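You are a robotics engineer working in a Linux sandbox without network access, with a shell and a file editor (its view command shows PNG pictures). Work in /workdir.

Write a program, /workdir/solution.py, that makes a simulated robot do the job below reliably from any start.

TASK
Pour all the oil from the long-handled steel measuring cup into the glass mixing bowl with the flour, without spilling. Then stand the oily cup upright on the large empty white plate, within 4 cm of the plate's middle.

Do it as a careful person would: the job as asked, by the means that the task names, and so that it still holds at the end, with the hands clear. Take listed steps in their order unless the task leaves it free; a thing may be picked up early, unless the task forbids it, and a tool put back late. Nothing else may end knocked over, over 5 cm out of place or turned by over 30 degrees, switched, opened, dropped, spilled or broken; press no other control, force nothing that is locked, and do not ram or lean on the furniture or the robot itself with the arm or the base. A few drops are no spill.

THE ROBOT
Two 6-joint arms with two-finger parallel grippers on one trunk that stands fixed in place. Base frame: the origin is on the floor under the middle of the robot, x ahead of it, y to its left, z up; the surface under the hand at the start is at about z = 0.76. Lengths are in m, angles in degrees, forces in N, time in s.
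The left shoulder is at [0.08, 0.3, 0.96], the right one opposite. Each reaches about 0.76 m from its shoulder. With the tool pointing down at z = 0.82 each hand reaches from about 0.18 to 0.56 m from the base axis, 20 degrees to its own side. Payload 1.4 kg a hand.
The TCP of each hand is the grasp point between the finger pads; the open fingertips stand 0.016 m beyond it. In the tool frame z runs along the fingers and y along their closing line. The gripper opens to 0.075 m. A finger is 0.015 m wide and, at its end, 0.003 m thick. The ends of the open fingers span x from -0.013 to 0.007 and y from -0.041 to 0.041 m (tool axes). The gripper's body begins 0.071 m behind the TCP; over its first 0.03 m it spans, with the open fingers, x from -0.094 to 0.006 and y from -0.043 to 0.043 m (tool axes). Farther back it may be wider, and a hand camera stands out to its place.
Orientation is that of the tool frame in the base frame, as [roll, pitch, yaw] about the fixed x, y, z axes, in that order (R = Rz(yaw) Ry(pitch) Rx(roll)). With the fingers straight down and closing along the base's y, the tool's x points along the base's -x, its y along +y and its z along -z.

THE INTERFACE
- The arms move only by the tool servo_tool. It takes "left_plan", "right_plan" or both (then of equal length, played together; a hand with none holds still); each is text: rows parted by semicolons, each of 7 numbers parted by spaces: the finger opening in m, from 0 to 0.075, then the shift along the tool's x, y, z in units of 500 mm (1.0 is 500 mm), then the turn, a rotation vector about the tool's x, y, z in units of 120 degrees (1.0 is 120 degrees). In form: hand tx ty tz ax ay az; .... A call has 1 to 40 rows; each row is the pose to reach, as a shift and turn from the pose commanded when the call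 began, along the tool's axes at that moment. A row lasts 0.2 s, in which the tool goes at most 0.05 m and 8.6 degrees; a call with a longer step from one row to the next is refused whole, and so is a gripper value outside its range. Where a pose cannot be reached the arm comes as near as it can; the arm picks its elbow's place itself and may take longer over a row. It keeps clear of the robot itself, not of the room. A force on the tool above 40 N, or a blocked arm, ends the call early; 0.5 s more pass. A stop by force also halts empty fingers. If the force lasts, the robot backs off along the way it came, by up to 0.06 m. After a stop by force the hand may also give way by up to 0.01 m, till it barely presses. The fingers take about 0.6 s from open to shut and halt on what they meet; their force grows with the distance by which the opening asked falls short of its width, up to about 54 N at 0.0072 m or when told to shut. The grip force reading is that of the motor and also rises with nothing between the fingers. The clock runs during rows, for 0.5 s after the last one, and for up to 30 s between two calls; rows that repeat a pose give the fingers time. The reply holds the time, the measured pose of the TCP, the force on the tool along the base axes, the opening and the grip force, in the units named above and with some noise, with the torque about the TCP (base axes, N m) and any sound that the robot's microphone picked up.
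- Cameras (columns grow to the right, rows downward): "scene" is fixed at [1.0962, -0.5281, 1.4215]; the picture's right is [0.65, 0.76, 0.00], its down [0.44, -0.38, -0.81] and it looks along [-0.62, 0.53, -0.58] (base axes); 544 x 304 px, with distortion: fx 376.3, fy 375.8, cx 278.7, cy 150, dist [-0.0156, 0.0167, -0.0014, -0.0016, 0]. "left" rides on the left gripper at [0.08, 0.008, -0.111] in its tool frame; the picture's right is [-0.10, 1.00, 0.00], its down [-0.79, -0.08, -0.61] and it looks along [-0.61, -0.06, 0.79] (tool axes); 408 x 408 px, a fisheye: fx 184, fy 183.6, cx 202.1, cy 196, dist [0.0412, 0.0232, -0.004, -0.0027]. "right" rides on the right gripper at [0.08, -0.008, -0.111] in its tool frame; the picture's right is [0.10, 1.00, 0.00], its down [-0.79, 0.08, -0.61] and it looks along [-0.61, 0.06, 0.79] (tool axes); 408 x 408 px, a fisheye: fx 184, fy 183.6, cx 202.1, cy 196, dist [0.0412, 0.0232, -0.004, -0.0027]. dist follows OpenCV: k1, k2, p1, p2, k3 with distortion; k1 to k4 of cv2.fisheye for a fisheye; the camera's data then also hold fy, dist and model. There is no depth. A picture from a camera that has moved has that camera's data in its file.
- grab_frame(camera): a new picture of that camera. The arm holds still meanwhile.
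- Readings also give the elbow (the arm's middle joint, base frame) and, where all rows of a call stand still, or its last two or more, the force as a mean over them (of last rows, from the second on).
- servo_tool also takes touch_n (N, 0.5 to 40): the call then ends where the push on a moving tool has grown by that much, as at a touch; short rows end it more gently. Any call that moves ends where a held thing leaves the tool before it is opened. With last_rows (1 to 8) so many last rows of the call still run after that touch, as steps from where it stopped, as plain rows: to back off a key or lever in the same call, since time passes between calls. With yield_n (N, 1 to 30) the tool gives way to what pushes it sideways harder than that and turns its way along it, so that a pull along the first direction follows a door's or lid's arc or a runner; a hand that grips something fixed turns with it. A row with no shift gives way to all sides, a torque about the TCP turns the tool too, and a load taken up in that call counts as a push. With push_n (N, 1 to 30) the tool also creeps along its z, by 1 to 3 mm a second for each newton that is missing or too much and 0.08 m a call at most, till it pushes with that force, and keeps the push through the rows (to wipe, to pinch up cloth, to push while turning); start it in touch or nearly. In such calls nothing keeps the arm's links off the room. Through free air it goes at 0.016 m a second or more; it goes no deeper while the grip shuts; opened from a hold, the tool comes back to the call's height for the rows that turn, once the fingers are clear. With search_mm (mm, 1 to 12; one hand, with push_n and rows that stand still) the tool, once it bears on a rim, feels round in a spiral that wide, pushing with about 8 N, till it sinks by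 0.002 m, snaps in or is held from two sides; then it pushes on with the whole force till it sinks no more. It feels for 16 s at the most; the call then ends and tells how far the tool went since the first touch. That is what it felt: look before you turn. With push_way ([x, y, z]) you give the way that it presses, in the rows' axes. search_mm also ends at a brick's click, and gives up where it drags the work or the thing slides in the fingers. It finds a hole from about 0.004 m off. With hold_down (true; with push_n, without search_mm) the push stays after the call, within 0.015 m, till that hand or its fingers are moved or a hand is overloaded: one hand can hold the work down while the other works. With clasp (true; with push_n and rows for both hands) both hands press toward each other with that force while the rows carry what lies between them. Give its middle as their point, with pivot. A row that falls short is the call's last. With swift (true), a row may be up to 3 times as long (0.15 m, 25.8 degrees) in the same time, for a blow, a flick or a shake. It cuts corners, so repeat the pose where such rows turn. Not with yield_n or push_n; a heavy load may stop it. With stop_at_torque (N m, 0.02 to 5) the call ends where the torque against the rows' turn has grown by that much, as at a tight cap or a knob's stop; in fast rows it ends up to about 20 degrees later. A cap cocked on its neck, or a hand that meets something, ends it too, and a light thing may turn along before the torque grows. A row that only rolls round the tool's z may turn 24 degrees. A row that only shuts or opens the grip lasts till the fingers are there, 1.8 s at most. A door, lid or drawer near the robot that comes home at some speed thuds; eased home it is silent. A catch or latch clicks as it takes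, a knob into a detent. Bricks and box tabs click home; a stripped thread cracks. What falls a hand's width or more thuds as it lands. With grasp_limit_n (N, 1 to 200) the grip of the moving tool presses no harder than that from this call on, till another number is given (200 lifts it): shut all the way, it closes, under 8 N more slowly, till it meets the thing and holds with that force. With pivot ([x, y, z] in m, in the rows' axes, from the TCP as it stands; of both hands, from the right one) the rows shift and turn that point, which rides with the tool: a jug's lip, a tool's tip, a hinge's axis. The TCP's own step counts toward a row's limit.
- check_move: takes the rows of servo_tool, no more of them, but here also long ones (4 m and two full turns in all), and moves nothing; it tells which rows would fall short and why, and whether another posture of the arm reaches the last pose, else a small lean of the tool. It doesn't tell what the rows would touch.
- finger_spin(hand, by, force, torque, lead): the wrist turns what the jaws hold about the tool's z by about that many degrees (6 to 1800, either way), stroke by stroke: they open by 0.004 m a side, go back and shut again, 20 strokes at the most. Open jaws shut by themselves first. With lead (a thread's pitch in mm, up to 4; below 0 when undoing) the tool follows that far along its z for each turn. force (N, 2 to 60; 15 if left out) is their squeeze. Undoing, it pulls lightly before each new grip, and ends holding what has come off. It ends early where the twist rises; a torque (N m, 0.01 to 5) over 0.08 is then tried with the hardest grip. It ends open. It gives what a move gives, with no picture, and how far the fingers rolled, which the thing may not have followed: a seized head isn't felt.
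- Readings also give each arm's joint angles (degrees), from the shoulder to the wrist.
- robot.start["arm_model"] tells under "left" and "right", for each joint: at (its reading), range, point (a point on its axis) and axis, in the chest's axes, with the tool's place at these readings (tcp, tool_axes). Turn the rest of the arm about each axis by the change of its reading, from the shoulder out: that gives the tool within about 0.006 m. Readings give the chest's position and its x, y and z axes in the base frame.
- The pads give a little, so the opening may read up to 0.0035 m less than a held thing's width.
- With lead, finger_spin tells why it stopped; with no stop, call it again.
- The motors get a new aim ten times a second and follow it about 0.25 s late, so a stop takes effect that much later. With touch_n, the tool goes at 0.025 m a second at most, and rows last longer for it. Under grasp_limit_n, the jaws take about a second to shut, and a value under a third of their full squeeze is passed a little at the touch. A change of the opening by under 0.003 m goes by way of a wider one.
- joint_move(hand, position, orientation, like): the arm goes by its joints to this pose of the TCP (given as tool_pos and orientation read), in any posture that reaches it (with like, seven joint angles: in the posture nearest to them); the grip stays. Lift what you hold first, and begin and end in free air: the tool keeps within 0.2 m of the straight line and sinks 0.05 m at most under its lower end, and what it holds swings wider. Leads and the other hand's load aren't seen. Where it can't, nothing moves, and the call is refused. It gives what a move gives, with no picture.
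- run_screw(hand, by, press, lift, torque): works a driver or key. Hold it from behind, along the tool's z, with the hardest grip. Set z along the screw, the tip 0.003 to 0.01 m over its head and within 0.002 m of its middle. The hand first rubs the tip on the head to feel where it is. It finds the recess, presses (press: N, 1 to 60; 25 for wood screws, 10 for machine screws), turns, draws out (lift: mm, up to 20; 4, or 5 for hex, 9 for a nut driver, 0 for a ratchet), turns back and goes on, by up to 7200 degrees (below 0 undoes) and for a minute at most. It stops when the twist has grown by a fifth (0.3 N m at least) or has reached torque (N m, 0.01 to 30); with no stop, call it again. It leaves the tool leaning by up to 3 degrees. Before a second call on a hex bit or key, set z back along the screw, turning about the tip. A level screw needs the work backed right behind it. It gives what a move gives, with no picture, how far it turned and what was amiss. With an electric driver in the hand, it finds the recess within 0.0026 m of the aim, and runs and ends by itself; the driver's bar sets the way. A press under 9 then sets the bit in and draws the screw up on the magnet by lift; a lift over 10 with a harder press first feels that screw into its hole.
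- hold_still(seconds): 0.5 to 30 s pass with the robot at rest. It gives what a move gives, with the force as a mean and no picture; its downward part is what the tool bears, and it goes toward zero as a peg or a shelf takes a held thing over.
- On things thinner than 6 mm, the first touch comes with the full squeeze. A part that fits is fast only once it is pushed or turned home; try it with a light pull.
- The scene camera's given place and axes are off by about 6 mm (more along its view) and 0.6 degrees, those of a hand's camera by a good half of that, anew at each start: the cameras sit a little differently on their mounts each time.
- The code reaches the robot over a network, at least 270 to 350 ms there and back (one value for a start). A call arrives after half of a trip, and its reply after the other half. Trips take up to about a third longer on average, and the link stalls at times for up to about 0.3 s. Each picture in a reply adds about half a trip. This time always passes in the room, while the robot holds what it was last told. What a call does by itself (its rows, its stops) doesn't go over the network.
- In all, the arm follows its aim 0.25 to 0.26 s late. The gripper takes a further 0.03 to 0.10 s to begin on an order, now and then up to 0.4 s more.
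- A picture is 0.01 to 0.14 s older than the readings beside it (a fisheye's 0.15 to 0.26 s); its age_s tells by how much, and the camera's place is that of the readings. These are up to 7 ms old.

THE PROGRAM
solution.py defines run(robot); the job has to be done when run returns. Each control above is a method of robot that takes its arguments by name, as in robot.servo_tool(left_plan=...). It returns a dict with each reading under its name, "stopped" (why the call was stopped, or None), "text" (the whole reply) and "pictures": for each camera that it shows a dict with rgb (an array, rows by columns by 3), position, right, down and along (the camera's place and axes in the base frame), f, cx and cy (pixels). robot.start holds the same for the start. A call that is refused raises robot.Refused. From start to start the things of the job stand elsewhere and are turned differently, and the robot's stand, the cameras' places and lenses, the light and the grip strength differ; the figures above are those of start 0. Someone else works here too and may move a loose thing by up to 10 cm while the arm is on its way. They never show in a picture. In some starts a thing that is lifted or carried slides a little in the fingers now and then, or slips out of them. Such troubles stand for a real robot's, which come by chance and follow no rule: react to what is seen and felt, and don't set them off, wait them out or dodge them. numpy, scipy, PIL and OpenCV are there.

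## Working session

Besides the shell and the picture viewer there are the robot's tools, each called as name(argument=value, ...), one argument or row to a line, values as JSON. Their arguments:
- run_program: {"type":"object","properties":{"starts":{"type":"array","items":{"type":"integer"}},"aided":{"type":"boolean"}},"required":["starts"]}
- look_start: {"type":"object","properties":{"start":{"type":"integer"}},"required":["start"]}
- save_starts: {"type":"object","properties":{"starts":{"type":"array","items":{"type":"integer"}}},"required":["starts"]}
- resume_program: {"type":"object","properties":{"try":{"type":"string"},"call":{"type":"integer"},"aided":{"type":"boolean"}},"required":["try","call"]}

Start 0 reads:
time_s: 0.0
left_tool_pos: [0.3976, 0.2979, 0.8854]
left_orientation: [-179.7, 0.3, 179.5]
left_wrist_force: [0.3, -0.8, 0.4]
left_torque: [-0.01, 0.02, -0.01]
left_opening: 0.075
left_grasp_force: 0.0
left_joint angles: [0.3, 26.6, 0.0, 93.3, 59.8, 89.7, -0.3]
left_elbow: [0.1953, 0.2988, 1.196]
right_tool_pos: [0.3057, -0.3007, 0.8844]
right_orientation: [179.8, 0.1, 180.0]
right_wrist_force: [-0.5, -0.5, 0.7]
right_torque: [0.01, 0.0, -0.01]
right_opening: 0.0749
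right_grasp_force: 0.1
right_joint angles: [-0.2, 7.9, 0.0, 118.4, 53.6, 89.8, -0.2]
right_elbow: [0.1146, -0.2983, 1.2232]
chest position: [-0.0, -0.0, 0.9598]
chest axes: [[1.0, 0.0, 0.0], [0.0, 1.0, 0.0], [0.0, 0.0, 1.0]]
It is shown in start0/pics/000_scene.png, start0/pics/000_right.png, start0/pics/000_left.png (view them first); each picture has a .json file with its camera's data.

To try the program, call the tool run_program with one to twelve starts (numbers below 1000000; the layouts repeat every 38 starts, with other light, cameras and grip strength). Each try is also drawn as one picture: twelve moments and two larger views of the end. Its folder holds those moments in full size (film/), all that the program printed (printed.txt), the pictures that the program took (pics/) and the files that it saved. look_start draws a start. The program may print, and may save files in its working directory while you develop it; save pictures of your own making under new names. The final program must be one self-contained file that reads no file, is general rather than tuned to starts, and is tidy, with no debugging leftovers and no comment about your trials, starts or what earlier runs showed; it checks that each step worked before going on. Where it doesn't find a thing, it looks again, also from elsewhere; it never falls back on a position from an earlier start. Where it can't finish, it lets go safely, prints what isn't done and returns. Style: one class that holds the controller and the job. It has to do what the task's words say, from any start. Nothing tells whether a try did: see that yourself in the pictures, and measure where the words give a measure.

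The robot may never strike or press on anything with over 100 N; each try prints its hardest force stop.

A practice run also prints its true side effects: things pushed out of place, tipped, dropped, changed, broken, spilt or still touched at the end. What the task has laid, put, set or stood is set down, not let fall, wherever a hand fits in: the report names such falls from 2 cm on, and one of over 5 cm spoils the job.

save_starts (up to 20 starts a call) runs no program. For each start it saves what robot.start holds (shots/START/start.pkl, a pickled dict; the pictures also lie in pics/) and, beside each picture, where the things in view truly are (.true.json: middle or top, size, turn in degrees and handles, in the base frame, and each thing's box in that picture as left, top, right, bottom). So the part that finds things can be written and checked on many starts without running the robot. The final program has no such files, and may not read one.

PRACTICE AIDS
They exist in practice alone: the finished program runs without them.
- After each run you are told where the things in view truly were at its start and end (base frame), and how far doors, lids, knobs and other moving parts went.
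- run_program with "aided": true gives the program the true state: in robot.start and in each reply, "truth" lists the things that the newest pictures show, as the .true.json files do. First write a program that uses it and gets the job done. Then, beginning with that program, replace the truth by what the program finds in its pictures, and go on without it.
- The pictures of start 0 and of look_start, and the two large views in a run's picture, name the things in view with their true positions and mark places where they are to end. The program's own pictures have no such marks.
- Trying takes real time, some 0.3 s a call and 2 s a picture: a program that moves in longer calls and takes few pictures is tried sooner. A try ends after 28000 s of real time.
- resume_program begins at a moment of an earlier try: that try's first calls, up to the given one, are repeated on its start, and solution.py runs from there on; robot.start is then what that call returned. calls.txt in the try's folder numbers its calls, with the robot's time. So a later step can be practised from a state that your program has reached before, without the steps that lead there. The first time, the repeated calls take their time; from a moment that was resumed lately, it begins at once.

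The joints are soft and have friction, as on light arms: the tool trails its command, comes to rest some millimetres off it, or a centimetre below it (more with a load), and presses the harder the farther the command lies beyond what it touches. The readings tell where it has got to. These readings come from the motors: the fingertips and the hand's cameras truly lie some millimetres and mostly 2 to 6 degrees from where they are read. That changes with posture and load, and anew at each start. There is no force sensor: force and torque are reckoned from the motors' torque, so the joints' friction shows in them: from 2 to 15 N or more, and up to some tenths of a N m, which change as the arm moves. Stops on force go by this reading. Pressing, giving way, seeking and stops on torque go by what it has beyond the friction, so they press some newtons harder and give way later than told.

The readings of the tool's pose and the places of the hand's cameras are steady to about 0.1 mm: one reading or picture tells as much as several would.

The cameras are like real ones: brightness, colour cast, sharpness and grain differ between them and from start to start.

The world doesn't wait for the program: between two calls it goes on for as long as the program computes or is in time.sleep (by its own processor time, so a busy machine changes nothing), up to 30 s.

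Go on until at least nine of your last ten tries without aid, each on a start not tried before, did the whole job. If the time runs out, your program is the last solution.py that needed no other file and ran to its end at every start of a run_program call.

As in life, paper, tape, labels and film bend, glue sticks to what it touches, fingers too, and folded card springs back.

```bash
cd /workdir; ls -laR . | head -50; cat start0/pics/*.json; nproc; free -g; python3 -c "import cv2, numpy, scipy; print(cv2.__version__, numpy.__version__, scipy.__version__)"; python3 --version; pip list 2>/dev/null
```

```text
.:
total 16
drwxr-xr-x  4 agent agent 4096 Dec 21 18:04 .
drwxr-xr-x 22 root  root  4096 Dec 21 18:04 ..
drwxr-xr-x  2 agent agent 4096 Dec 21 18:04 pics
drwxr-xr-x  3 agent agent 4096 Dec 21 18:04 start0

./pics:
total 8
drwxr-xr-x 2 agent agent 4096 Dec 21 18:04 .
drwxr-xr-x 4 agent agent 4096 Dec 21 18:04 ..

./start0:
total 12
drwxr-xr-x 3 agent agent 4096 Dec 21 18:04 .
drwxr-xr-x 4 agent agent 4096 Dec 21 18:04 ..
drwxr-xr-x 2 agent agent 4096 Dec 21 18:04 pics

./start0/pics:
total 776
drwxr-xr-x 2 agent agent   4096 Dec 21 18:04 .
drwxr-xr-x 3 agent agent   4096 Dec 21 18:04 ..
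-rw-r--r-- 1 agent agent    275 Jan  1  1970 000_left.json
-rw-r--r-- 1 agent agent 217774 Jan  1  1970 000_left.png
-rw-r--r-- 1 agent agent    271 Jan  1  1970 000_right.json
-rw-r--r-- 1 agent agent 283244 Jan  1  1970 000_right.png
-rw-r--r-- 1 agent agent    278 Jan  1  1970 000_scene.json
-rw-r--r-- 1 agent agent 265114 Jan  1  1970 000_scene.png
{"position": [0.3172, 0.3072, 0.9955], "right": [0.1046, 0.9945, -0.0041], "down": [0.7839, -0.0799, 0.6157], "along": [0.612, -0.0676, -0.7879], "f": 184.0, "cx": 202.1, "cy": 196.0, "fy": 183.6, "dist": [0.0412, 0.0232, -0.004, -0.0027], "model": "fisheye", "age_s": 0.208}{"position": [0.225, -0.309, 0.9954], "right": [-0.0997, 0.995, 0.003], "down": [0.7857, 0.0769, 0.6138], "along": [0.6105, 0.0636, -0.7895], "f": 184.0, "cx": 202.1, "cy": 196.0, "fy": 183.6, "dist": [0.0412, 0.0232, -0.004, -0.0027], "model": "fisheye", "age_s": 0.248}{"position": [1.0962, -0.5281, 1.4215], "right": [0.6525, 0.7578, 0.0], "down": [0.4418, -0.3804, -0.8125], "along": [-0.6157, 0.5302, -0.5829], "f": 376.3, "cx": 278.7, "cy": 150.0, "fy": 375.8, "dist": [-0.0156, 0.0167, -0.0014, -0.0016, 0], "model": "radial", "age_s": 0.114}2
               total        used        free      shared  buff/cache   available
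Mem:               3           0           3           0           0           3
Swap:              0           0           0
4.12.0 2.3.5 1.16.1
Python 3.13.15
```

View /workdir/start0/pics/000_scene.png

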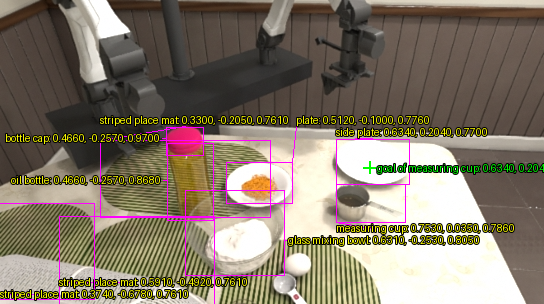

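View /workdir/start0/pics/000_right.png

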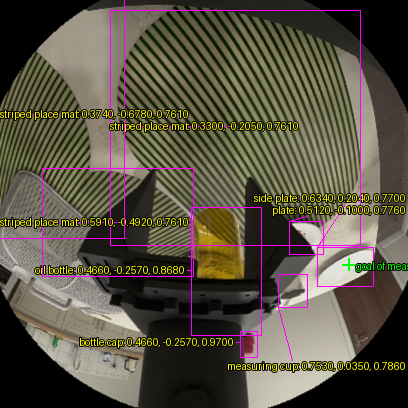

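View /workdir/start0/pics/000_left.png

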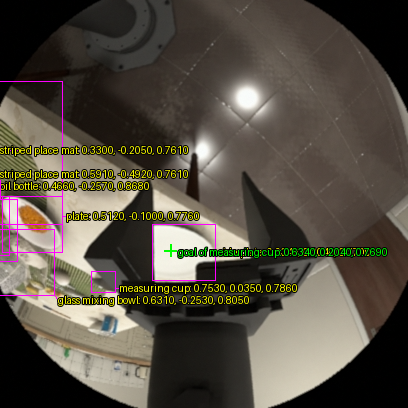

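save_starts(
  starts=[0,1,2,3,4,5,6,7,8,9,10,11,12,13,14,15,16,17,18,19],
)

```text
shots/0: start.pkl, pics/000_scene.true.json, pics/000_right.true.json, pics/000_left.true.json
shots/1: start.pkl, pics/000_scene.true.json, pics/000_right.true.json, pics/000_left.true.json
shots/2: start.pkl, pics/000_scene.true.json, pics/000_right.true.json, pics/000_left.true.json
shots/3: start.pkl, pics/000_scene.true.json, pics/000_right.true.json, pics/000_left.true.json
shots/4: start.pkl, pics/000_scene.true.json, pics/000_right.true.json, pics/000_left.true.json
shots/5: start.pkl, pics/000_scene.true.json, pics/000_right.true.json, pics/000_left.true.json
shots/6: start.pkl, pics/000_scene.true.json, pics/000_right.true.json, pics/000_left.true.json
shots/7: start.pkl, pics/000_scene.true.json, pics/000_right.true.json, pics/000_left.true.json
shots/8: start.pkl, pics/000_scene.true.json, pics/000_right.true.json, pics/000_left.true.json
shots/9: start.pkl, pics/000_scene.true.json, pics/000_right.true.json, pics/000_left.true.json
shots/10: start.pkl, pics/000_scene.true.json, pics/000_right.true.json, pics/000_left.true.json
shots/11: start.pkl, pics/000_scene.true.json, pics/000_right.true.json, pics/000_left.true.json
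shots/12: start.pkl, pics/000_scene.true.json, pics/000_right.true.json, pics/000_left.true.json
shots/13: start.pkl, pics/000_scene.true.json, pics/000_right.true.json, pics/000_left.true.json
shots/14: start.pkl, pics/000_scene.true.json, pics/000_right.true.json, pics/000_left.true.json
shots/15: start.pkl, pics/000_scene.true.json, pics/000_right.true.json, pics/000_left.true.json
shots/16: start.pkl, pics/000_scene.true.json, pics/000_right.true.json, pics/000_left.true.json
shots/17: start.pkl, pics/000_scene.true.json, pics/000_right.true.json, pics/000_left.true.json
shots/18: start.pkl, pics/000_scene.true.json, pics/000_right.true.json, pics/000_left.true.json
shots/19: start.pkl, pics/000_scene.true.json, pics/000_right.true.json, pics/000_left.true.json
```

```bash
cd /workdir; ls -R shots/0; cat shots/0/pics/000_scene.true.json; echo; python3 -c "
import pickle
d=pickle.load(open('shots/0/start.pkl','rb'))
for k,v in d.items():
    if k=='pictures':
        for c,p in v.items():
            print(c,{a:(b.shape if hasattr(b,'shape') and b.ndim>1 else b) for a,b in p.items()})
    else: print(k,repr(v))
"
```

```text
shots/0:
pics
start.pkl

shots/0/pics:
000_left.json
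000_left.png
000_left.true.json
000_right.json
000_right.png
000_right.true.json
000_scene.json
000_scene.png
000_scene.true.json
{"time_s": 0.0, "things": [{"name": "measuring cup", "centre": [0.753, 0.035, 0.786], "size": [0.165, 0.078, 0.052], "yaw": 16.0, "tilt": 0, "foot_top_z": [0.76, 0.812], "handles": [[0.799, 0.049, 0.81]], "box": [336, 184, 405, 222]}, {"name": "glass mixing bowl", "centre": [0.631, -0.253, 0.805], "size": [0.202, 0.199, 0.089], "yaw": 135.0, "tilt": 0, "foot_top_z": [0.761, 0.85], "box": [185, 190, 284, 275]}, {"name": "side plate", "centre": [0.634, 0.204, 0.77], "size": [0.2, 0.197, 0.02], "yaw": -142.0, "tilt": 0, "foot_top_z": [0.76, 0.78], "box": [336, 139, 409, 184]}, {"name": "striped place mat", "centre": [0.33, -0.205, 0.761], "size": [0.455, 0.31, 0.001], "yaw": -137.0, "tilt": 0, "foot_top_z": [0.76, 0.761], "box": [100, 140, 270, 217]}, {"name": "oil bottle", "centre": [0.466, -0.257, 0.868], "size": [0.084, 0.084, 0.214], "yaw": 135.0, "tilt": 0, "foot_top_z": [0.761, 0.975], "box": [167, 143, 213, 220]}, {"name": "bottle cap", "centre": [0.466, -0.257, 0.97], "size": [0.075, 0.075, 0.024], "yaw": 135.0, "tilt": 0, "foot_top_z": [0.958, 0.982], "box": [166, 127, 203, 155]}, {"name": "plate", "centre": [0.512, -0.1, 0.776], "size": [0.169, 0.169, 0.03], "yaw": 135.0, "tilt": 0, "foot_top_z": [0.761, 0.791], "box": [226, 162, 292, 203]}, {"name": "striped place mat", "centre": [0.591, -0.492, 0.761], "size": [0.455, 0.31, 0.001], "yaw": 135.0, "tilt": 0, "foot_top_z": [0.76, 0.761], "box": [59, 216, 214, 308]}, {"name": "striped place mat", "centre": [0.374, -0.678, 0.761], "size": [0.455, 0.31, 0.002], "yaw": 135.0, "tilt": 0, "foot_top_z": [0.76, 0.763], "box": [-2, 203, 94, 299]}]}
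stopped None
text 'time_s: 0.0\nleft_tool_pos: [0.3976, 0.2979, 0.8854]\nleft_orientation: [-179.7, 0.3, 179.5]\nleft_wrist_force: [0.3, -0.8, 0.4]\nleft_torque: [-0.01, 0.02, -0.01]\nleft_opening: 0.075\nleft_grasp_force: 0.0\nleft_joint angles: [0.3, 26.6, 0.0, 93.3, 59.8, 89.7, -0.3]\nleft_elbow: [0.1953, 0.2988, 1.196]\nright_tool_pos: [0.3057, -0.3007, 0.8844]\nright_orientation: [179.8, 0.1, 180.0]\nright_wrist_force: [-0.5, -0.5, 0.7]\nright_torque: [0.01, 0.0, -0.01]\nright_opening: 0.0749\nright_grasp_force: 0.1\nright_joint angles: [-0.2, 7.9, 0.0, 118.4, 53.6, 89.8, -0.2]\nright_elbow: [0.1146, -0.2983, 1.2232]\nchest position: [-0.0, -0.0, 0.9598]\nchest axes: [[1.0, 0.0, 0.0], [0.0, 1.0, 0.0], [0.0, 0.0, 1.0]]'
time_s 0.0
left_tool_pos [0.3976, 0.2979, 0.8854]
left_orientation [-179.7, 0.3, 179.5]
left_wrist_force [0.3, -0.8, 0.4]
left_torque [-0.01, 0.02, -0.01]
left_opening 0.075
left_grasp_force 0.0
left_joint angles [0.3, 26.6, 0.0, 93.3, 59.8, 89.7, -0.3]
left_elbow [0.1953, 0.2988, 1.196]
right_tool_pos [0.3057, -0.3007, 0.8844]
right_orientation [179.8, 0.1, 180.0]
right_wrist_force [-0.5, -0.5, 0.7]
right_torque [0.01, 0.0, -0.01]
right_opening 0.0749
right_grasp_force 0.1
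right_joint angles [-0.2, 7.9, 0.0, 118.4, 53.6, 89.8, -0.2]
right_elbow [0.1146, -0.2983, 1.2232]
chest position [-0.0, -0.0, 0.9598]
chest axes [[1.0, 0.0, 0.0], [0.0, 1.0, 0.0], [0.0, 0.0, 1.0]]
scene {'position': array([ 1.0962, -0.5281,  1.4215]), 'right': array([0.6525, 0.7578, 0.    ]), 'down': array([ 0.4418, -0.3804, -0.8125]), 'along': array([-0.6157,  0.5302, -0.5829]), 'f': 376.3, 'cx': 278.7, 'cy': 150.0, 'fy': 375.8, 'dist': array([-0.0156,  0.0167, -0.0014, -0.0016,  0.    ]), 'model': 'radial', 'age_s': 0.114, 'rgb': (304, 544, 3)}
right {'position': array([ 0.225 , -0.309 ,  0.9954]), 'right': array([-0.0997,  0.995 ,  0.003 ]), 'down': array([0.7857, 0.0769, 0.6138]), 'along': array([ 0.6105,  0.0636, -0.7895]), 'f': 184.0, 'cx': 202.1, 'cy': 196.0, 'fy': 183.6, 'dist': array([ 0.0412,  0.0232, -0.004 , -0.0027]), 'model': 'fisheye', 'age_s': 0.248, 'rgb': (408, 408, 3)}
left {'position': array([0.3172, 0.3072, 0.9955]), 'right': array([ 0.1046,  0.9945, -0.0041]), 'down': array([ 0.7839, -0.0799,  0.6157]), 'along': array([ 0.612 , -0.0676, -0.7879]), 'f': 184.0, 'cx': 202.1, 'cy': 196.0, 'fy': 183.6, 'dist': array([ 0.0412,  0.0232, -0.004 , -0.0027]), 'model': 'fisheye', 'age_s': 0.208, 'rgb': (408, 408, 3)}
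arm_model {'left': {'at': [0.26, 26.64, 0.0, 93.27, 59.83, 89.73, -0.28], 'range': [[-148.0, 173.0], [-88.0, 118.0], [0.0, 0.0], [2.0, 175.0], [-88.0, 88.0], [2.0, 178.0], [-118.0, 118.0]], 'point': [[0.06, 0.3, -0.0409], [0.08, 0.2999, 0.0], [0.08, 0.2999, 0.0], [0.1984, 0.2994, 0.236], [0.4407, 0.2983, 0.1658], [0.4805, 0.2981, 0.092], [0.4412, 0.2981, 0.0565]], 'axis': [[0.0, 0.0, -1.0], [0.0045, 1.0, 0.0], [0.0, 0.0, 0.0], [0.0045, 1.0, 0.0], [0.0045, 1.0, 0.0], [1.0, -0.0045, 0.0045], [-0.0044, 0.0047, 1.0]], 'slides': [False, False, False, False, False, False, False], 'tcp': [0.3977, 0.2979, -0.0747], 'tool_axes': [[-0.9999, 0.0093, -0.0045], [0.0094, 0.9999, -0.0047], [0.0044, -0.0047, -1.0]]}, 'right': {'at': [-0.22, 7.91, 0.0, 118.39, 53.58, 89.83, -0.21], 'range': [[-148.0, 173.0], [-88.0, 118.0], [0.0, 0.0], [2.0, 175.0], [-88.0, 88.0], [2.0, 178.0], [-118.0, 118.0]], 'point': [[0.06, -0.3, -0.0409], [0.08, -0.3001, 0.0], [0.08, -0.3001, 0.0], [0.1163, -0.3002, 0.2615], [0.3493, -0.3011, 0.1648], [0.389, -0.3012, 0.0909], [0.3496, -0.301, 0.0555]], 'axis': [[0.0, 0.0, 1.0], [0.0038, 1.0, 0.0], [0.0, 0.0, 0.0], [0.0038, 1.0, 0.0], [0.0038, 1.0, 0.0], [-1.0, 0.0038, -0.0022], [0.0023, 0.0029, -1.0]], 'slides': [False, False, False, False, False, False, False], 'tcp': [0.3058, -0.3006, -0.0756], 'tool_axes': [[-1.0, 0.0001, -0.0023], [0.0001, 1.0, 0.0029], [0.0023, 0.0029, -1.0]]}}
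```

save_starts(
  starts=[20,21,22,23,24,25,26,27,28,29,30,31,32,33,34,35,36,37,38,39],
)

```text
shots/20: start.pkl, pics/000_scene.true.json, pics/000_right.true.json, pics/000_left.true.json
shots/21: start.pkl, pics/000_scene.true.json, pics/000_right.true.json, pics/000_left.true.json
shots/22: start.pkl, pics/000_scene.true.json, pics/000_right.true.json, pics/000_left.true.json
shots/23: start.pkl, pics/000_scene.true.json, pics/000_right.true.json, pics/000_left.true.json
shots/24: start.pkl, pics/000_scene.true.json, pics/000_right.true.json, pics/000_left.true.json
shots/25: start.pkl, pics/000_scene.true.json, pics/000_right.true.json, pics/000_left.true.json
shots/26: start.pkl, pics/000_scene.true.json, pics/000_right.true.json, pics/000_left.true.json
shots/27: start.pkl, pics/000_scene.true.json, pics/000_right.true.json, pics/000_left.true.json
shots/28: start.pkl, pics/000_scene.true.json, pics/000_right.true.json, pics/000_left.true.json
shots/29: start.pkl, pics/000_scene.true.json, pics/000_right.true.json, pics/000_left.true.json
shots/30: start.pkl, pics/000_scene.true.json, pics/000_right.true.json, pics/000_left.true.json
shots/31: start.pkl, pics/000_scene.true.json, pics/000_right.true.json, pics/000_left.true.json
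shots/32: start.pkl, pics/000_scene.true.json, pics/000_right.true.json, pics/000_left.true.json
shots/33: start.pkl, pics/000_scene.true.json, pics/000_right.true.json, pics/000_left.true.json
shots/34: start.pkl, pics/000_scene.true.json, pics/000_right.true.json, pics/000_left.true.json
shots/35: start.pkl, pics/000_scene.true.json, pics/000_right.true.json, pics/000_left.true.json
shots/36: start.pkl, pics/000_scene.true.json, pics/000_right.true.json, pics/000_left.true.json
shots/37: start.pkl, pics/000_scene.true.json, pics/000_right.true.json, pics/000_left.true.json
shots/38: start.pkl, pics/000_scene.true.json, pics/000_right.true.json, pics/000_left.true.json
shots/39: start.pkl, pics/000_scene.true.json, pics/000_right.true.json, pics/000_left.true.json
```

```bash
cd /workdir; mkdir -p dev out; cat > dev/common.py <<'E'
import pickle, json, numpy as np, cv2, glob, os
def load(s):
    d=pickle.load(open(f'/workdir/shots/{s}/start.pkl','rb'))
    return d
def truth(s,cam=None):
    out={}
    L=[]
    for c in (['scene','left','right'] if cam is None else [cam]):
        for t in json.load(open(f'/workdir/shots/{s}/pics/000_{c}.true.json'))['things']:
            k=(t['name'],tuple(t['centre']))
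            if k not in out: out[k]=t; L.append(t)
    return L
def named(s,n):
    for t in truth(s):
        if t['name']==n: return t
E
cd dev; python3 -c "
from common import *
for s in range(40):
    d=load(s)
    c=named(s,'measuring cup');b=named(s,'glass mixing bowl');p=named(s,'side plate');o=named(s,'oil bottle');q=named(s,'plate')
    print(s,'cup',c['centre'],c['size'],c['yaw'],c.get('handles'),'bowl',b['centre'],b['size'],'pl',p['centre'],p['size'][0],'bot',o and o['centre'][:2],'q',q and q['centre'][:2])
for s in range(40):
    d=load(s); p=d['pictures']['scene']
    print(s,d['left_tool_pos'],d['right_tool_pos'],d['chest position'],p['position'],p['along'],p['f'],p['rgb'].shape, sorted(set(t['name'] for t in truth(s))-{'measuring cup','glass mixing bowl','side plate','oil bottle','plate','bottle cap','striped place mat'}))
ims=[load(s)['pictures']['scene']['rgb'] for s in range(40)]
for k in range(0,40,12):
    g=ims[k:k+12]
    g=[cv2.putText(i.copy(),str(k+j),(5,20),0,0.7,(255,255,0),2) for j,i in enumerate(g)]
    while len(g)<12: g.append(g[0]*0)
    cv2.imwrite(f'../out/sheet{k}.png',np.vstack([np.hstack(g[i:i+3]) for i in range(0,12,3)])[:,:,::-1])
"
```

```text
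0 cup [0.753, 0.035, 0.786] [0.165, 0.078, 0.052] 16.0 [[0.799, 0.049, 0.81]] bowl [0.631, -0.253, 0.805] [0.202, 0.199, 0.089] pl [0.634, 0.204, 0.77] 0.2 bot [0.466, -0.257] q [0.512, -0.1]
1 cup [0.469, -0.012, 0.786] [0.165, 0.078, 0.052] 179.0 [[0.42, -0.011, 0.81]] bowl [0.733, 0.075, 0.805] [0.202, 0.199, 0.089] pl [0.4, -0.208, 0.77] 0.2 bot None q [0.709, -0.117]
2 cup [0.605, 0.005, 0.786] [0.165, 0.078, 0.052] 132.0 [[0.572, 0.042, 0.81]] bowl [0.596, -0.218, 0.805] [0.202, 0.199, 0.089] pl [0.723, 0.255, 0.77] 0.2 bot [0.431, -0.222] q [0.476, -0.065]
3 cup [0.559, 0.057, 0.786] [0.165, 0.078, 0.052] 135.0 [[0.524, 0.091, 0.81]] bowl [0.596, -0.218, 0.805] [0.202, 0.199, 0.089] pl [0.697, 0.187, 0.77] 0.2 bot [0.431, -0.222] q [0.476, -0.065]
4 cup [0.606, 0.03, 0.786] [0.165, 0.078, 0.052] 135.0 [[0.572, 0.064, 0.81]] bowl [0.596, -0.218, 0.805] [0.202, 0.199, 0.089] pl [0.691, 0.244, 0.77] 0.2 bot [0.431, -0.222] q [0.476, -0.065]
5 cup [0.74, 0.043, 0.786] [0.165, 0.078, 0.052] 57.0 [[0.767, 0.083, 0.81]] bowl [0.596, -0.289, 0.805] [0.202, 0.199, 0.089] pl [0.599, 0.183, 0.77] 0.2 bot [0.431, -0.293] q [0.476, -0.135]
6 cup [0.617, 0.034, 0.786] [0.165, 0.078, 0.052] 146.0 [[0.577, 0.061, 0.81]] bowl [0.631, -0.253, 0.805] [0.202, 0.199, 0.089] pl [0.699, 0.247, 0.77] 0.2 bot [0.466, -0.257] q [0.512, -0.1]
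7 cup [0.606, 0.03, 0.786] [0.165, 0.078, 0.052] 135.0 [[0.572, 0.064, 0.81]] bowl [0.596, -0.218, 0.805] [0.202, 0.199, 0.089] pl [0.658, 0.225, 0.77] 0.2 bot [0.431, -0.222] q [0.476, -0.065]
8 cup [0.642, 0.065, 0.786] [0.165, 0.078, 0.052] 135.0 [[0.607, 0.1, 0.81]] bowl [0.631, -0.183, 0.805] [0.202, 0.199, 0.089] pl [0.752, 0.257, 0.77] 0.2 bot [0.466, -0.187] q [0.512, -0.029]
9 cup [0.606, 0.03, 0.786] [0.165, 0.078, 0.052] 135.0 [[0.572, 0.064, 0.81]] bowl [0.596, -0.218, 0.805] [0.202, 0.199, 0.089] pl [0.67, 0.234, 0.77] 0.2 bot [0.431, -0.222] q [0.476, -0.065]
10 cup [0.55, 0.054, 0.786] [0.165, 0.078, 0.052] 138.0 [[0.514, 0.087, 0.81]] bowl [0.596, -0.289, 0.805] [0.202, 0.199, 0.089] pl [0.684, 0.21, 0.77] 0.2 bot [0.431, -0.293] q [0.476, -0.135]
11 cup [0.669, 0.055, 0.786] [0.165, 0.078, 0.052] 43.0 [[0.705, 0.089, 0.81]] bowl [0.596, -0.218, 0.805] [0.202, 0.199, 0.089] pl [0.677, 0.333, 0.77] 0.2 bot [0.431, -0.222] q [0.476, -0.065]
12 cup [0.632, 0.056, 0.786] [0.165, 0.078, 0.052] 34.0 [[0.673, 0.083, 0.81]] bowl [0.596, -0.218, 0.805] [0.202, 0.199, 0.089] pl [0.723, 0.261, 0.77] 0.2 bot [0.431, -0.222] q [0.476, -0.065]
13 cup [0.538, 0.093, 0.786] [0.165, 0.078, 0.052] 121.0 [[0.512, 0.134, 0.81]] bowl [0.596, -0.218, 0.805] [0.202, 0.199, 0.089] pl [0.679, 0.304, 0.77] 0.2 bot [0.431, -0.222] q [0.476, -0.065]
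14 cup [0.642, 0.065, 0.786] [0.165, 0.078, 0.052] 135.0 [[0.607, 0.1, 0.81]] bowl [0.631, -0.183, 0.805] [0.202, 0.199, 0.089] pl [0.742, 0.223, 0.77] 0.2 bot [0.466, -0.187] q [0.512, -0.029]
15 cup [0.642, 0.04, 0.786] [0.165, 0.078, 0.052] 130.0 [[0.611, 0.077, 0.81]] bowl [0.596, -0.218, 0.805] [0.202, 0.199, 0.089] pl [0.672, 0.293, 0.77] 0.2 bot [0.431, -0.222] q [0.476, -0.065]
16 cup [0.606, 0.03, 0.786] [0.165, 0.078, 0.052] 135.0 [[0.572, 0.064, 0.81]] bowl [0.596, -0.218, 0.805] [0.202, 0.199, 0.089] pl [0.72, 0.197, 0.77] 0.2 bot [0.431, -0.222] q [0.476, -0.065]
17 cup [0.642, 0.065, 0.786] [0.165, 0.078, 0.052] 135.0 [[0.607, 0.1, 0.81]] bowl [0.631, -0.183, 0.805] [0.202, 0.199, 0.089] pl [0.737, 0.246, 0.77] 0.2 bot [0.466, -0.187] q [0.512, -0.029]
18 cup [0.767, 0.139, 0.786] [0.165, 0.078, 0.052] 44.0 [[0.802, 0.173, 0.81]] bowl [0.631, -0.183, 0.805] [0.202, 0.199, 0.089] pl [0.614, 0.27, 0.77] 0.2 bot [0.466, -0.187] q [0.512, -0.029]
19 cup [0.642, 0.065, 0.786] [0.165, 0.078, 0.052] 135.0 [[0.607, 0.1, 0.81]] bowl [0.631, -0.183, 0.805] [0.202, 0.199, 0.089] pl [0.704, 0.304, 0.77] 0.2 bot [0.466, -0.187] q [0.512, -0.029]
20 cup [0.645, 0.038, 0.786] [0.165, 0.078, 0.052] 131.0 [[0.613, 0.074, 0.81]] bowl [0.631, -0.183, 0.805] [0.202, 0.199, 0.089] pl [0.693, 0.29, 0.77] 0.2 bot [0.466, -0.187] q [0.512, -0.029]
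21 cup [0.642, 0.065, 0.786] [0.165, 0.078, 0.052] 135.0 [[0.607, 0.1, 0.81]] bowl [0.631, -0.183, 0.805] [0.202, 0.199, 0.089] pl [0.728, 0.301, 0.77] 0.2 bot [0.466, -0.187] q [0.512, -0.029]
22 cup [0.642, 0.065, 0.786] [0.165, 0.078, 0.052] 135.0 [[0.607, 0.1, 0.81]] bowl [0.631, -0.183, 0.805] [0.202, 0.199, 0.089] pl [0.747, 0.222, 0.77] 0.2 bot [0.466, -0.187] q [0.512, -0.029]
23 cup [0.72, 0.082, 0.786] [0.165, 0.078, 0.052] 44.0 [[0.755, 0.116, 0.81]] bowl [0.596, -0.218, 0.805] [0.202, 0.199, 0.089] pl [0.635, 0.283, 0.77] 0.2 bot [0.431, -0.222] q [0.476, -0.065]
24 cup [0.606, 0.03, 0.786] [0.165, 0.078, 0.052] 135.0 [[0.572, 0.064, 0.81]] bowl [0.596, -0.218, 0.805] [0.202, 0.199, 0.089] pl [0.713, 0.269, 0.77] 0.2 bot [0.431, -0.222] q [0.476, -0.065]
25 cup [0.606, -0.038, 0.786] [0.165, 0.078, 0.052] 126.0 [[0.577, 0.001, 0.81]] bowl [0.596, -0.289, 0.805] [0.202, 0.199, 0.089] pl [0.673, 0.198, 0.77] 0.2 bot [0.431, -0.293] q [0.476, -0.135]
26 cup [0.642, 0.065, 0.786] [0.165, 0.078, 0.052] 135.0 [[0.607, 0.1, 0.81]] bowl [0.631, -0.183, 0.805] [0.202, 0.199, 0.089] pl [0.706, 0.311, 0.77] 0.2 bot [0.466, -0.187] q [0.512, -0.029]
27 cup [0.606, 0.03, 0.786] [0.165, 0.078, 0.052] 135.0 [[0.572, 0.064, 0.81]] bowl [0.596, -0.218, 0.805] [0.202, 0.199, 0.089] pl [0.649, 0.259, 0.77] 0.2 bot [0.431, -0.222] q [0.476, -0.065]
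28 cup [0.714, 0.037, 0.786] [0.165, 0.078, 0.052] 46.0 [[0.748, 0.072, 0.81]] bowl [0.631, -0.183, 0.805] [0.202, 0.199, 0.089] pl [0.695, 0.351, 0.77] 0.2 bot [0.466, -0.187] q [0.512, -0.029]
29 cup [0.636, 0.056, 0.786] [0.165, 0.078, 0.052] 132.0 [[0.603, 0.092, 0.81]] bowl [0.596, -0.218, 0.805] [0.202, 0.199, 0.089] pl [0.742, 0.243, 0.77] 0.2 bot [0.431, -0.222] q [0.476, -0.065]
30 cup [0.64, 0.008, 0.786] [0.165, 0.078, 0.052] 132.0 [[0.607, 0.044, 0.81]] bowl [0.596, -0.218, 0.805] [0.202, 0.199, 0.089] pl [0.665, 0.287, 0.77] 0.2 bot [0.431, -0.222] q [0.476, -0.065]
31 cup [0.642, -0.005, 0.786] [0.165, 0.078, 0.052] 135.0 [[0.607, 0.029, 0.81]] bowl [0.631, -0.253, 0.805] [0.202, 0.199, 0.089] pl [0.757, 0.131, 0.77] 0.2 bot [0.466, -0.257] q [0.512, -0.1]
32 cup [0.679, 0.018, 0.786] [0.165, 0.078, 0.052] 37.0 [[0.718, 0.047, 0.81]] bowl [0.596, -0.218, 0.805] [0.202, 0.199, 0.089] pl [0.689, 0.327, 0.77] 0.2 bot [0.431, -0.222] q [0.476, -0.065]
33 cup [0.668, -0.058, 0.786] [0.165, 0.078, 0.052] 33.0 [[0.709, -0.031, 0.81]] bowl [0.596, -0.289, 0.805] [0.202, 0.199, 0.089] pl [0.586, 0.165, 0.77] 0.2 bot [0.431, -0.293] q [0.476, -0.135]
34 cup [0.666, -0.016, 0.786] [0.165, 0.078, 0.052] -33.0 [[0.707, -0.043, 0.81]] bowl [0.631, -0.253, 0.805] [0.202, 0.199, 0.089] pl [0.753, 0.226, 0.77] 0.2 bot [0.466, -0.257] q [0.512, -0.1]
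35 cup [0.689, 0.06, 0.786] [0.165, 0.078, 0.052] 37.0 [[0.728, 0.09, 0.81]] bowl [0.596, -0.218, 0.805] [0.202, 0.199, 0.089] pl [0.626, 0.263, 0.77] 0.2 bot [0.431, -0.222] q [0.476, -0.065]
36 cup [0.653, 0.049, 0.786] [0.165, 0.078, 0.052] 120.0 [[0.629, 0.092, 0.81]] bowl [0.596, -0.218, 0.805] [0.202, 0.199, 0.089] pl [0.728, 0.244, 0.77] 0.2 bot [0.431, -0.222] q [0.476, -0.065]
37 cup [0.655, -0.045, 0.786] [0.165, 0.078, 0.052] -145.0 [[0.615, -0.072, 0.81]] bowl [0.596, -0.289, 0.805] [0.202, 0.199, 0.089] pl [0.647, 0.224, 0.77] 0.2 bot [0.431, -0.293] q [0.476, -0.135]
38 cup [0.753, 0.035, 0.786] [0.165, 0.078, 0.052] 16.0 [[0.799, 0.049, 0.81]] bowl [0.631, -0.253, 0.805] [0.202, 0.199, 0.089] pl [0.634, 0.204, 0.77] 0.2 bot [0.466, -0.257] q [0.512, -0.1]
39 cup [0.469, -0.012, 0.786] [0.165, 0.078, 0.052] 179.0 [[0.42, -0.011, 0.81]] bowl [0.733, 0.075, 0.805] [0.202, 0.199, 0.089] pl [0.4, -0.208, 0.77] 0.2 bot None q [0.709, -0.117]
0 [0.3976, 0.2979, 0.8854] [0.3057, -0.3007, 0.8844] [-0.0, -0.0, 0.9598] [ 1.0962 -0.5281  1.4215] [-0.6157  0.5302 -0.5829] 376.3 (304, 544, 3) []
1 [0.3978, 0.3007, 0.8856] [0.398, -0.3002, 0.8843] [-0.0, 0.0001, 0.96] [0.2964 0.4499 1.6669] [ 0.183  -0.4874 -0.8538] 355.5 (304, 544, 3) ['baking powder packet', 'cereal bowl', 'egg', 'margarine tub', 'measuring spoon', 'mug', 'tub lid', 'whisk']
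2 [0.394, 0.3015, 0.892] [0.4985, -0.3008, 0.8773] [-0.0, -0.0002, 0.96] [1.5035 0.0676 1.8387] [-0.7017 -0.0423 -0.7112] 410.1 (304, 544, 3) ['egg', 'food cover', 'fried meat patty', 'measuring spoon', 'saucer', 'whisk']
3 [0.3969, 0.2998, 0.885] [0.4988, -0.2992, 0.8769] [-0.0, 0.0001, 0.96] [1.2259 0.2684 1.4634] [-0.7372 -0.2725 -0.6183] 284.4 (304, 544, 3) ['egg', 'food cover', 'fried meat patty', 'measuring spoon', 'saucer', 'whisk']
4 [0.3943, 0.3035, 0.8908] [0.4989, -0.3013, 0.8769] [-0.0, 0.0001, 0.9599] [ 0.7526 -0.4212  1.7166] [-0.2342  0.4245 -0.8746] 394.7 (304, 544, 3) ['egg', 'food cover', 'fried meat patty', 'measuring spoon', 'saucer', 'whisk']
5 [0.3934, 0.3001, 0.8901] [0.4986, -0.3028, 0.8879] [-0.0, 0.0001, 0.96] [1.0805 0.23   1.5594] [-0.6202 -0.3162 -0.7179] 279.0 (304, 544, 3) ['egg', 'food cover', 'fried meat patty', 'measuring spoon', 'saucer', 'whisk']
6 [0.397, 0.3024, 0.8855] [0.3063, -0.2995, 0.884] [0.0, -0.0, 0.96] [ 1.5174 -0.3327  1.7418] [-0.7322  0.2661 -0.627 ] 410.9 (304, 544, 3) []
7 [0.3994, 0.2994, 0.8839] [0.497, -0.3009, 0.8777] [0.0001, -0.0001, 0.9601] [ 1.2694 -0.0905  1.4132] [-0.8351  0.1021 -0.5406] 355.7 (304, 544, 3) ['egg', 'food cover', 'fried meat patty', 'measuring spoon', 'saucer', 'whisk']
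8 [0.397, 0.3023, 0.8864] [0.3992, -0.3025, 0.8852] [0.0002, 0.0001, 0.9599] [ 1.2557 -0.3209  1.4527] [-0.7274  0.392  -0.5632] 407.6 (304, 544, 3) ['egg', 'food cover', 'measuring spoon', 'saucer']
9 [0.3973, 0.3005, 0.885] [0.4979, -0.3011, 0.8759] [-0.0002, 0.0, 0.96] [ 0.986  -0.2359  1.7016] [-0.4672  0.2393 -0.8511] 403.9 (304, 544, 3) ['egg', 'food cover', 'fried meat patty', 'measuring spoon', 'saucer', 'whisk']
10 [0.398, 0.3031, 0.8853] [0.496, -0.3003, 0.8848] [0.0, -0.0, 0.9599] [1.2282 0.4885 1.9116] [-0.5076 -0.3965 -0.7649] 365.5 (304, 544, 3) ['egg', 'food cover', 'fried meat patty', 'measuring spoon', 'saucer', 'whisk']
11 [0.3949, 0.301, 0.8886] [0.498, -0.3006, 0.8769] [-0.0, 0.0001, 0.9598] [0.8751 0.5798 1.6725] [-0.3367 -0.5231 -0.783 ] 254.3 (304, 544, 3) ['egg', 'food cover', 'fried meat patty', 'measuring spoon', 'saucer', 'whisk']
12 [0.3992, 0.2997, 0.8843] [0.4988, -0.3023, 0.876] [0.0001, 0.0002, 0.9598] [ 0.9349 -0.6226  1.4261] [-0.4406  0.6784 -0.5879] 410.9 (304, 544, 3) ['egg', 'food cover', 'fried meat patty', 'measuring spoon', 'saucer', 'whisk']
13 [0.3972, 0.2975, 0.8847] [0.4999, -0.2971, 0.88] [-0.0, -0.0, 0.96] [1.2381 0.0936 1.6037] [-0.6921 -0.0657 -0.7188] 300.5 (304, 544, 3) ['egg', 'food cover', 'fried meat patty', 'measuring spoon', 'saucer', 'whisk']
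14 [0.3974, 0.2983, 0.8852] [0.397, -0.3011, 0.8849] [-0.0002, -0.0002, 0.9601] [0.9165 0.7731 1.9575] [-0.2273 -0.589  -0.7755] 410.9 (304, 544, 3) ['egg', 'food cover', 'fried meat patty', 'measuring spoon', 'saucer']
15 [0.3983, 0.2978, 0.8854] [0.4978, -0.3026, 0.8778] [0.0001, -0.0001, 0.9601] [ 0.9169 -0.502   1.5888] [-0.4061  0.5171 -0.7535] 399.1 (304, 544, 3) ['egg', 'food cover', 'fried meat patty', 'measuring spoon', 'saucer', 'whisk']
16 [0.3971, 0.3, 0.8847] [0.4981, -0.299, 0.8764] [-0.0, 0.0001, 0.9599] [1.0617 0.4995 1.5584] [-0.5034 -0.522  -0.6885] 274.8 (304, 544, 3) ['egg', 'food cover', 'fried meat patty', 'measuring spoon', 'saucer', 'whisk']
17 [0.397, 0.3008, 0.8862] [0.3985, -0.2997, 0.8856] [0.0, -0.0, 0.9599] [1.0962 0.145  1.7153] [-0.5219 -0.147  -0.8402] 278.5 (304, 544, 3) ['egg', 'food cover', 'fried meat patty', 'measuring spoon', 'saucer']
18 [0.3983, 0.2997, 0.8855] [0.3997, -0.3032, 0.8849] [-0.0001, -0.0002, 0.9599] [ 0.9881 -0.441   1.5633] [-0.48   0.468 -0.742] 393.9 (304, 544, 3) ['egg', 'food cover', 'measuring spoon', 'saucer']
19 [0.393, 0.3017, 0.889] [0.3997, -0.2995, 0.886] [-0.0001, -0.0001, 0.96] [ 1.0099 -0.4844  1.5749] [-0.4483  0.5218 -0.7258] 410.9 (304, 544, 3) ['egg', 'food cover', 'measuring spoon', 'saucer']
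20 [0.3978, 0.3006, 0.8865] [0.3982, -0.3009, 0.8856] [-0.0001, 0.0, 0.9601] [ 1.2302 -0.0127  1.611 ] [-0.6842  0.0578 -0.727 ] 337.6 (304, 544, 3) ['egg', 'food cover', 'fried meat patty', 'measuring spoon', 'saucer']
21 [0.3967, 0.2973, 0.886] [0.3977, -0.3014, 0.8853] [0.0001, 0.0001, 0.9599] [ 1.3559 -0.1017  1.4488] [-0.8123  0.1726 -0.557 ] 365.9 (304, 544, 3) ['egg', 'food cover', 'fried meat patty', 'measuring spoon', 'saucer']
22 [0.3979, 0.2998, 0.8867] [0.3976, -0.3008, 0.8855] [0.0, -0.0001, 0.96] [ 1.2095 -0.1508  1.5771] [-0.6797  0.1946 -0.7072] 359.3 (304, 544, 3) ['egg', 'food cover', 'fried meat patty', 'measuring spoon', 'saucer']
23 [0.3984, 0.3011, 0.8849] [0.4972, -0.3005, 0.8769] [0.0, -0.0001, 0.96] [ 0.9921 -0.3214  1.6644] [-0.473   0.3252 -0.8188] 398.8 (304, 544, 3) ['egg', 'food cover', 'fried meat patty', 'measuring spoon', 'saucer', 'whisk']
24 [0.3954, 0.2997, 0.8923] [0.4976, -0.2998, 0.8749] [-0.0001, 0.0, 0.9598] [ 1.2047 -0.1262  1.5947] [-0.6854  0.1673 -0.7087] 360.2 (304, 544, 3) ['egg', 'food cover', 'fried meat patty', 'measuring spoon', 'saucer', 'whisk']
25 [0.3937, 0.303, 0.8897] [0.4979, -0.3028, 0.8859] [0.0001, -0.0, 0.96] [1.0054 0.2931 1.6926] [-0.469  -0.3316 -0.8186] 259.7 (304, 544, 3) ['egg', 'food cover', 'fried meat patty', 'measuring spoon', 'saucer', 'whisk']
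26 [0.3985, 0.3001, 0.886] [0.3982, -0.3009, 0.8852] [0.0001, -0.0, 0.96] [ 1.119  -0.3893  1.5658] [-0.5582  0.4398 -0.7035] 410.9 (304, 544, 3) ['egg', 'food cover', 'measuring spoon', 'saucer']
27 [0.3941, 0.2993, 0.8887] [0.498, -0.3008, 0.877] [0.0, 0.0, 0.9599] [1.4415 0.4651 1.7159] [-0.6975 -0.3424 -0.6295] 399.6 (304, 544, 3) ['egg', 'food cover', 'fried meat patty', 'measuring spoon', 'saucer', 'whisk']
28 [0.3946, 0.3008, 0.8889] [0.3976, -0.3029, 0.8851] [0.0001, 0.0001, 0.9601] [ 1.1077 -0.0536  1.7357] [-0.554   0.1224 -0.8235] 408.8 (304, 544, 3) ['egg', 'food cover', 'fried meat patty', 'measuring spoon', 'saucer']
29 [0.399, 0.2974, 0.8848] [0.4978, -0.2977, 0.8744] [0.0, 0.0001, 0.9601] [1.2532 0.2529 1.5219] [-0.7088 -0.2379 -0.6641] 275.7 (304, 544, 3) ['egg', 'food cover', 'fried meat patty', 'measuring spoon', 'saucer', 'whisk']
30 [0.398, 0.2994, 0.8849] [0.4977, -0.3028, 0.8773] [-0.0001, 0.0001, 0.9599] [1.1217 0.0438 1.6821] [-0.601  -0.03   -0.7987] 310.8 (304, 544, 3) ['egg', 'food cover', 'fried meat patty', 'measuring spoon', 'saucer', 'whisk']
31 [0.3971, 0.3001, 0.8862] [0.3066, -0.2999, 0.884] [0.0, 0.0001, 0.96] [0.6261 0.6601 1.5876] [ 0.0234 -0.7735 -0.6334] 362.8 (304, 544, 3) []
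32 [0.3983, 0.2995, 0.8845] [0.4984, -0.3005, 0.8802] [-0.0001, -0.0001, 0.9598] [ 1.3723 -0.0491  1.4298] [-0.8379  0.1213 -0.5321] 361.2 (304, 544, 3) ['egg', 'food cover', 'fried meat patty', 'measuring spoon', 'saucer', 'whisk']
33 [0.3996, 0.3004, 0.9064] [0.4988, -0.3005, 0.8886] [-0.0001, -0.0001, 0.96] [0.8899 0.4382 1.5617] [-0.4408 -0.5414 -0.716 ] 282.6 (304, 544, 3) ['egg', 'food cover', 'fried meat patty', 'measuring spoon', 'saucer', 'whisk']
34 [0.3975, 0.2999, 0.8849] [0.3056, -0.3014, 0.8843] [-0.0002, -0.0001, 0.96] [0.9581 0.6288 1.5313] [-0.4253 -0.6234 -0.6561] 278.1 (304, 544, 3) []
35 [0.3982, 0.3034, 0.886] [0.4975, -0.2988, 0.8767] [-0.0001, -0.0, 0.9601] [1.6012 0.0813 1.5637] [-0.8619 -0.0596 -0.5036] 410.9 (304, 544, 3) ['egg', 'food cover', 'fried meat patty', 'measuring spoon', 'saucer', 'whisk']
36 [0.3978, 0.2994, 0.8841] [0.4988, -0.3026, 0.8769] [0.0001, 0.0001, 0.9601] [1.1465 0.4989 1.478 ] [-0.5957 -0.5065 -0.6234] 273.5 (304, 544, 3) ['egg', 'food cover', 'fried meat patty', 'measuring spoon', 'saucer', 'whisk']
37 [0.3967, 0.2976, 0.8854] [0.4981, -0.3001, 0.8852] [-0.0, -0.0001, 0.9601] [1.1363 0.4386 1.4595] [-0.6394 -0.4685 -0.6097] 277.9 (304, 544, 3) ['egg', 'food cover', 'fried meat patty', 'measuring spoon', 'saucer', 'whisk']
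38 [0.3977, 0.2979, 0.8853] [0.3058, -0.3006, 0.8844] [-0.0, -0.0002, 0.9598] [1.007  0.4431 1.5402] [-0.5083 -0.5115 -0.6928] 278.1 (304, 544, 3) []
39 [0.3982, 0.2977, 0.8849] [0.3977, -0.3021, 0.884] [-0.0001, 0.0, 0.96] [0.7697 0.4892 1.6018] [-0.2936 -0.5761 -0.7629] 410.9 (304, 544, 3) ['baking powder packet', 'cereal bowl', 'egg', 'margarine tub', 'measuring spoon', 'mug', 'tub lid', 'whisk']
```

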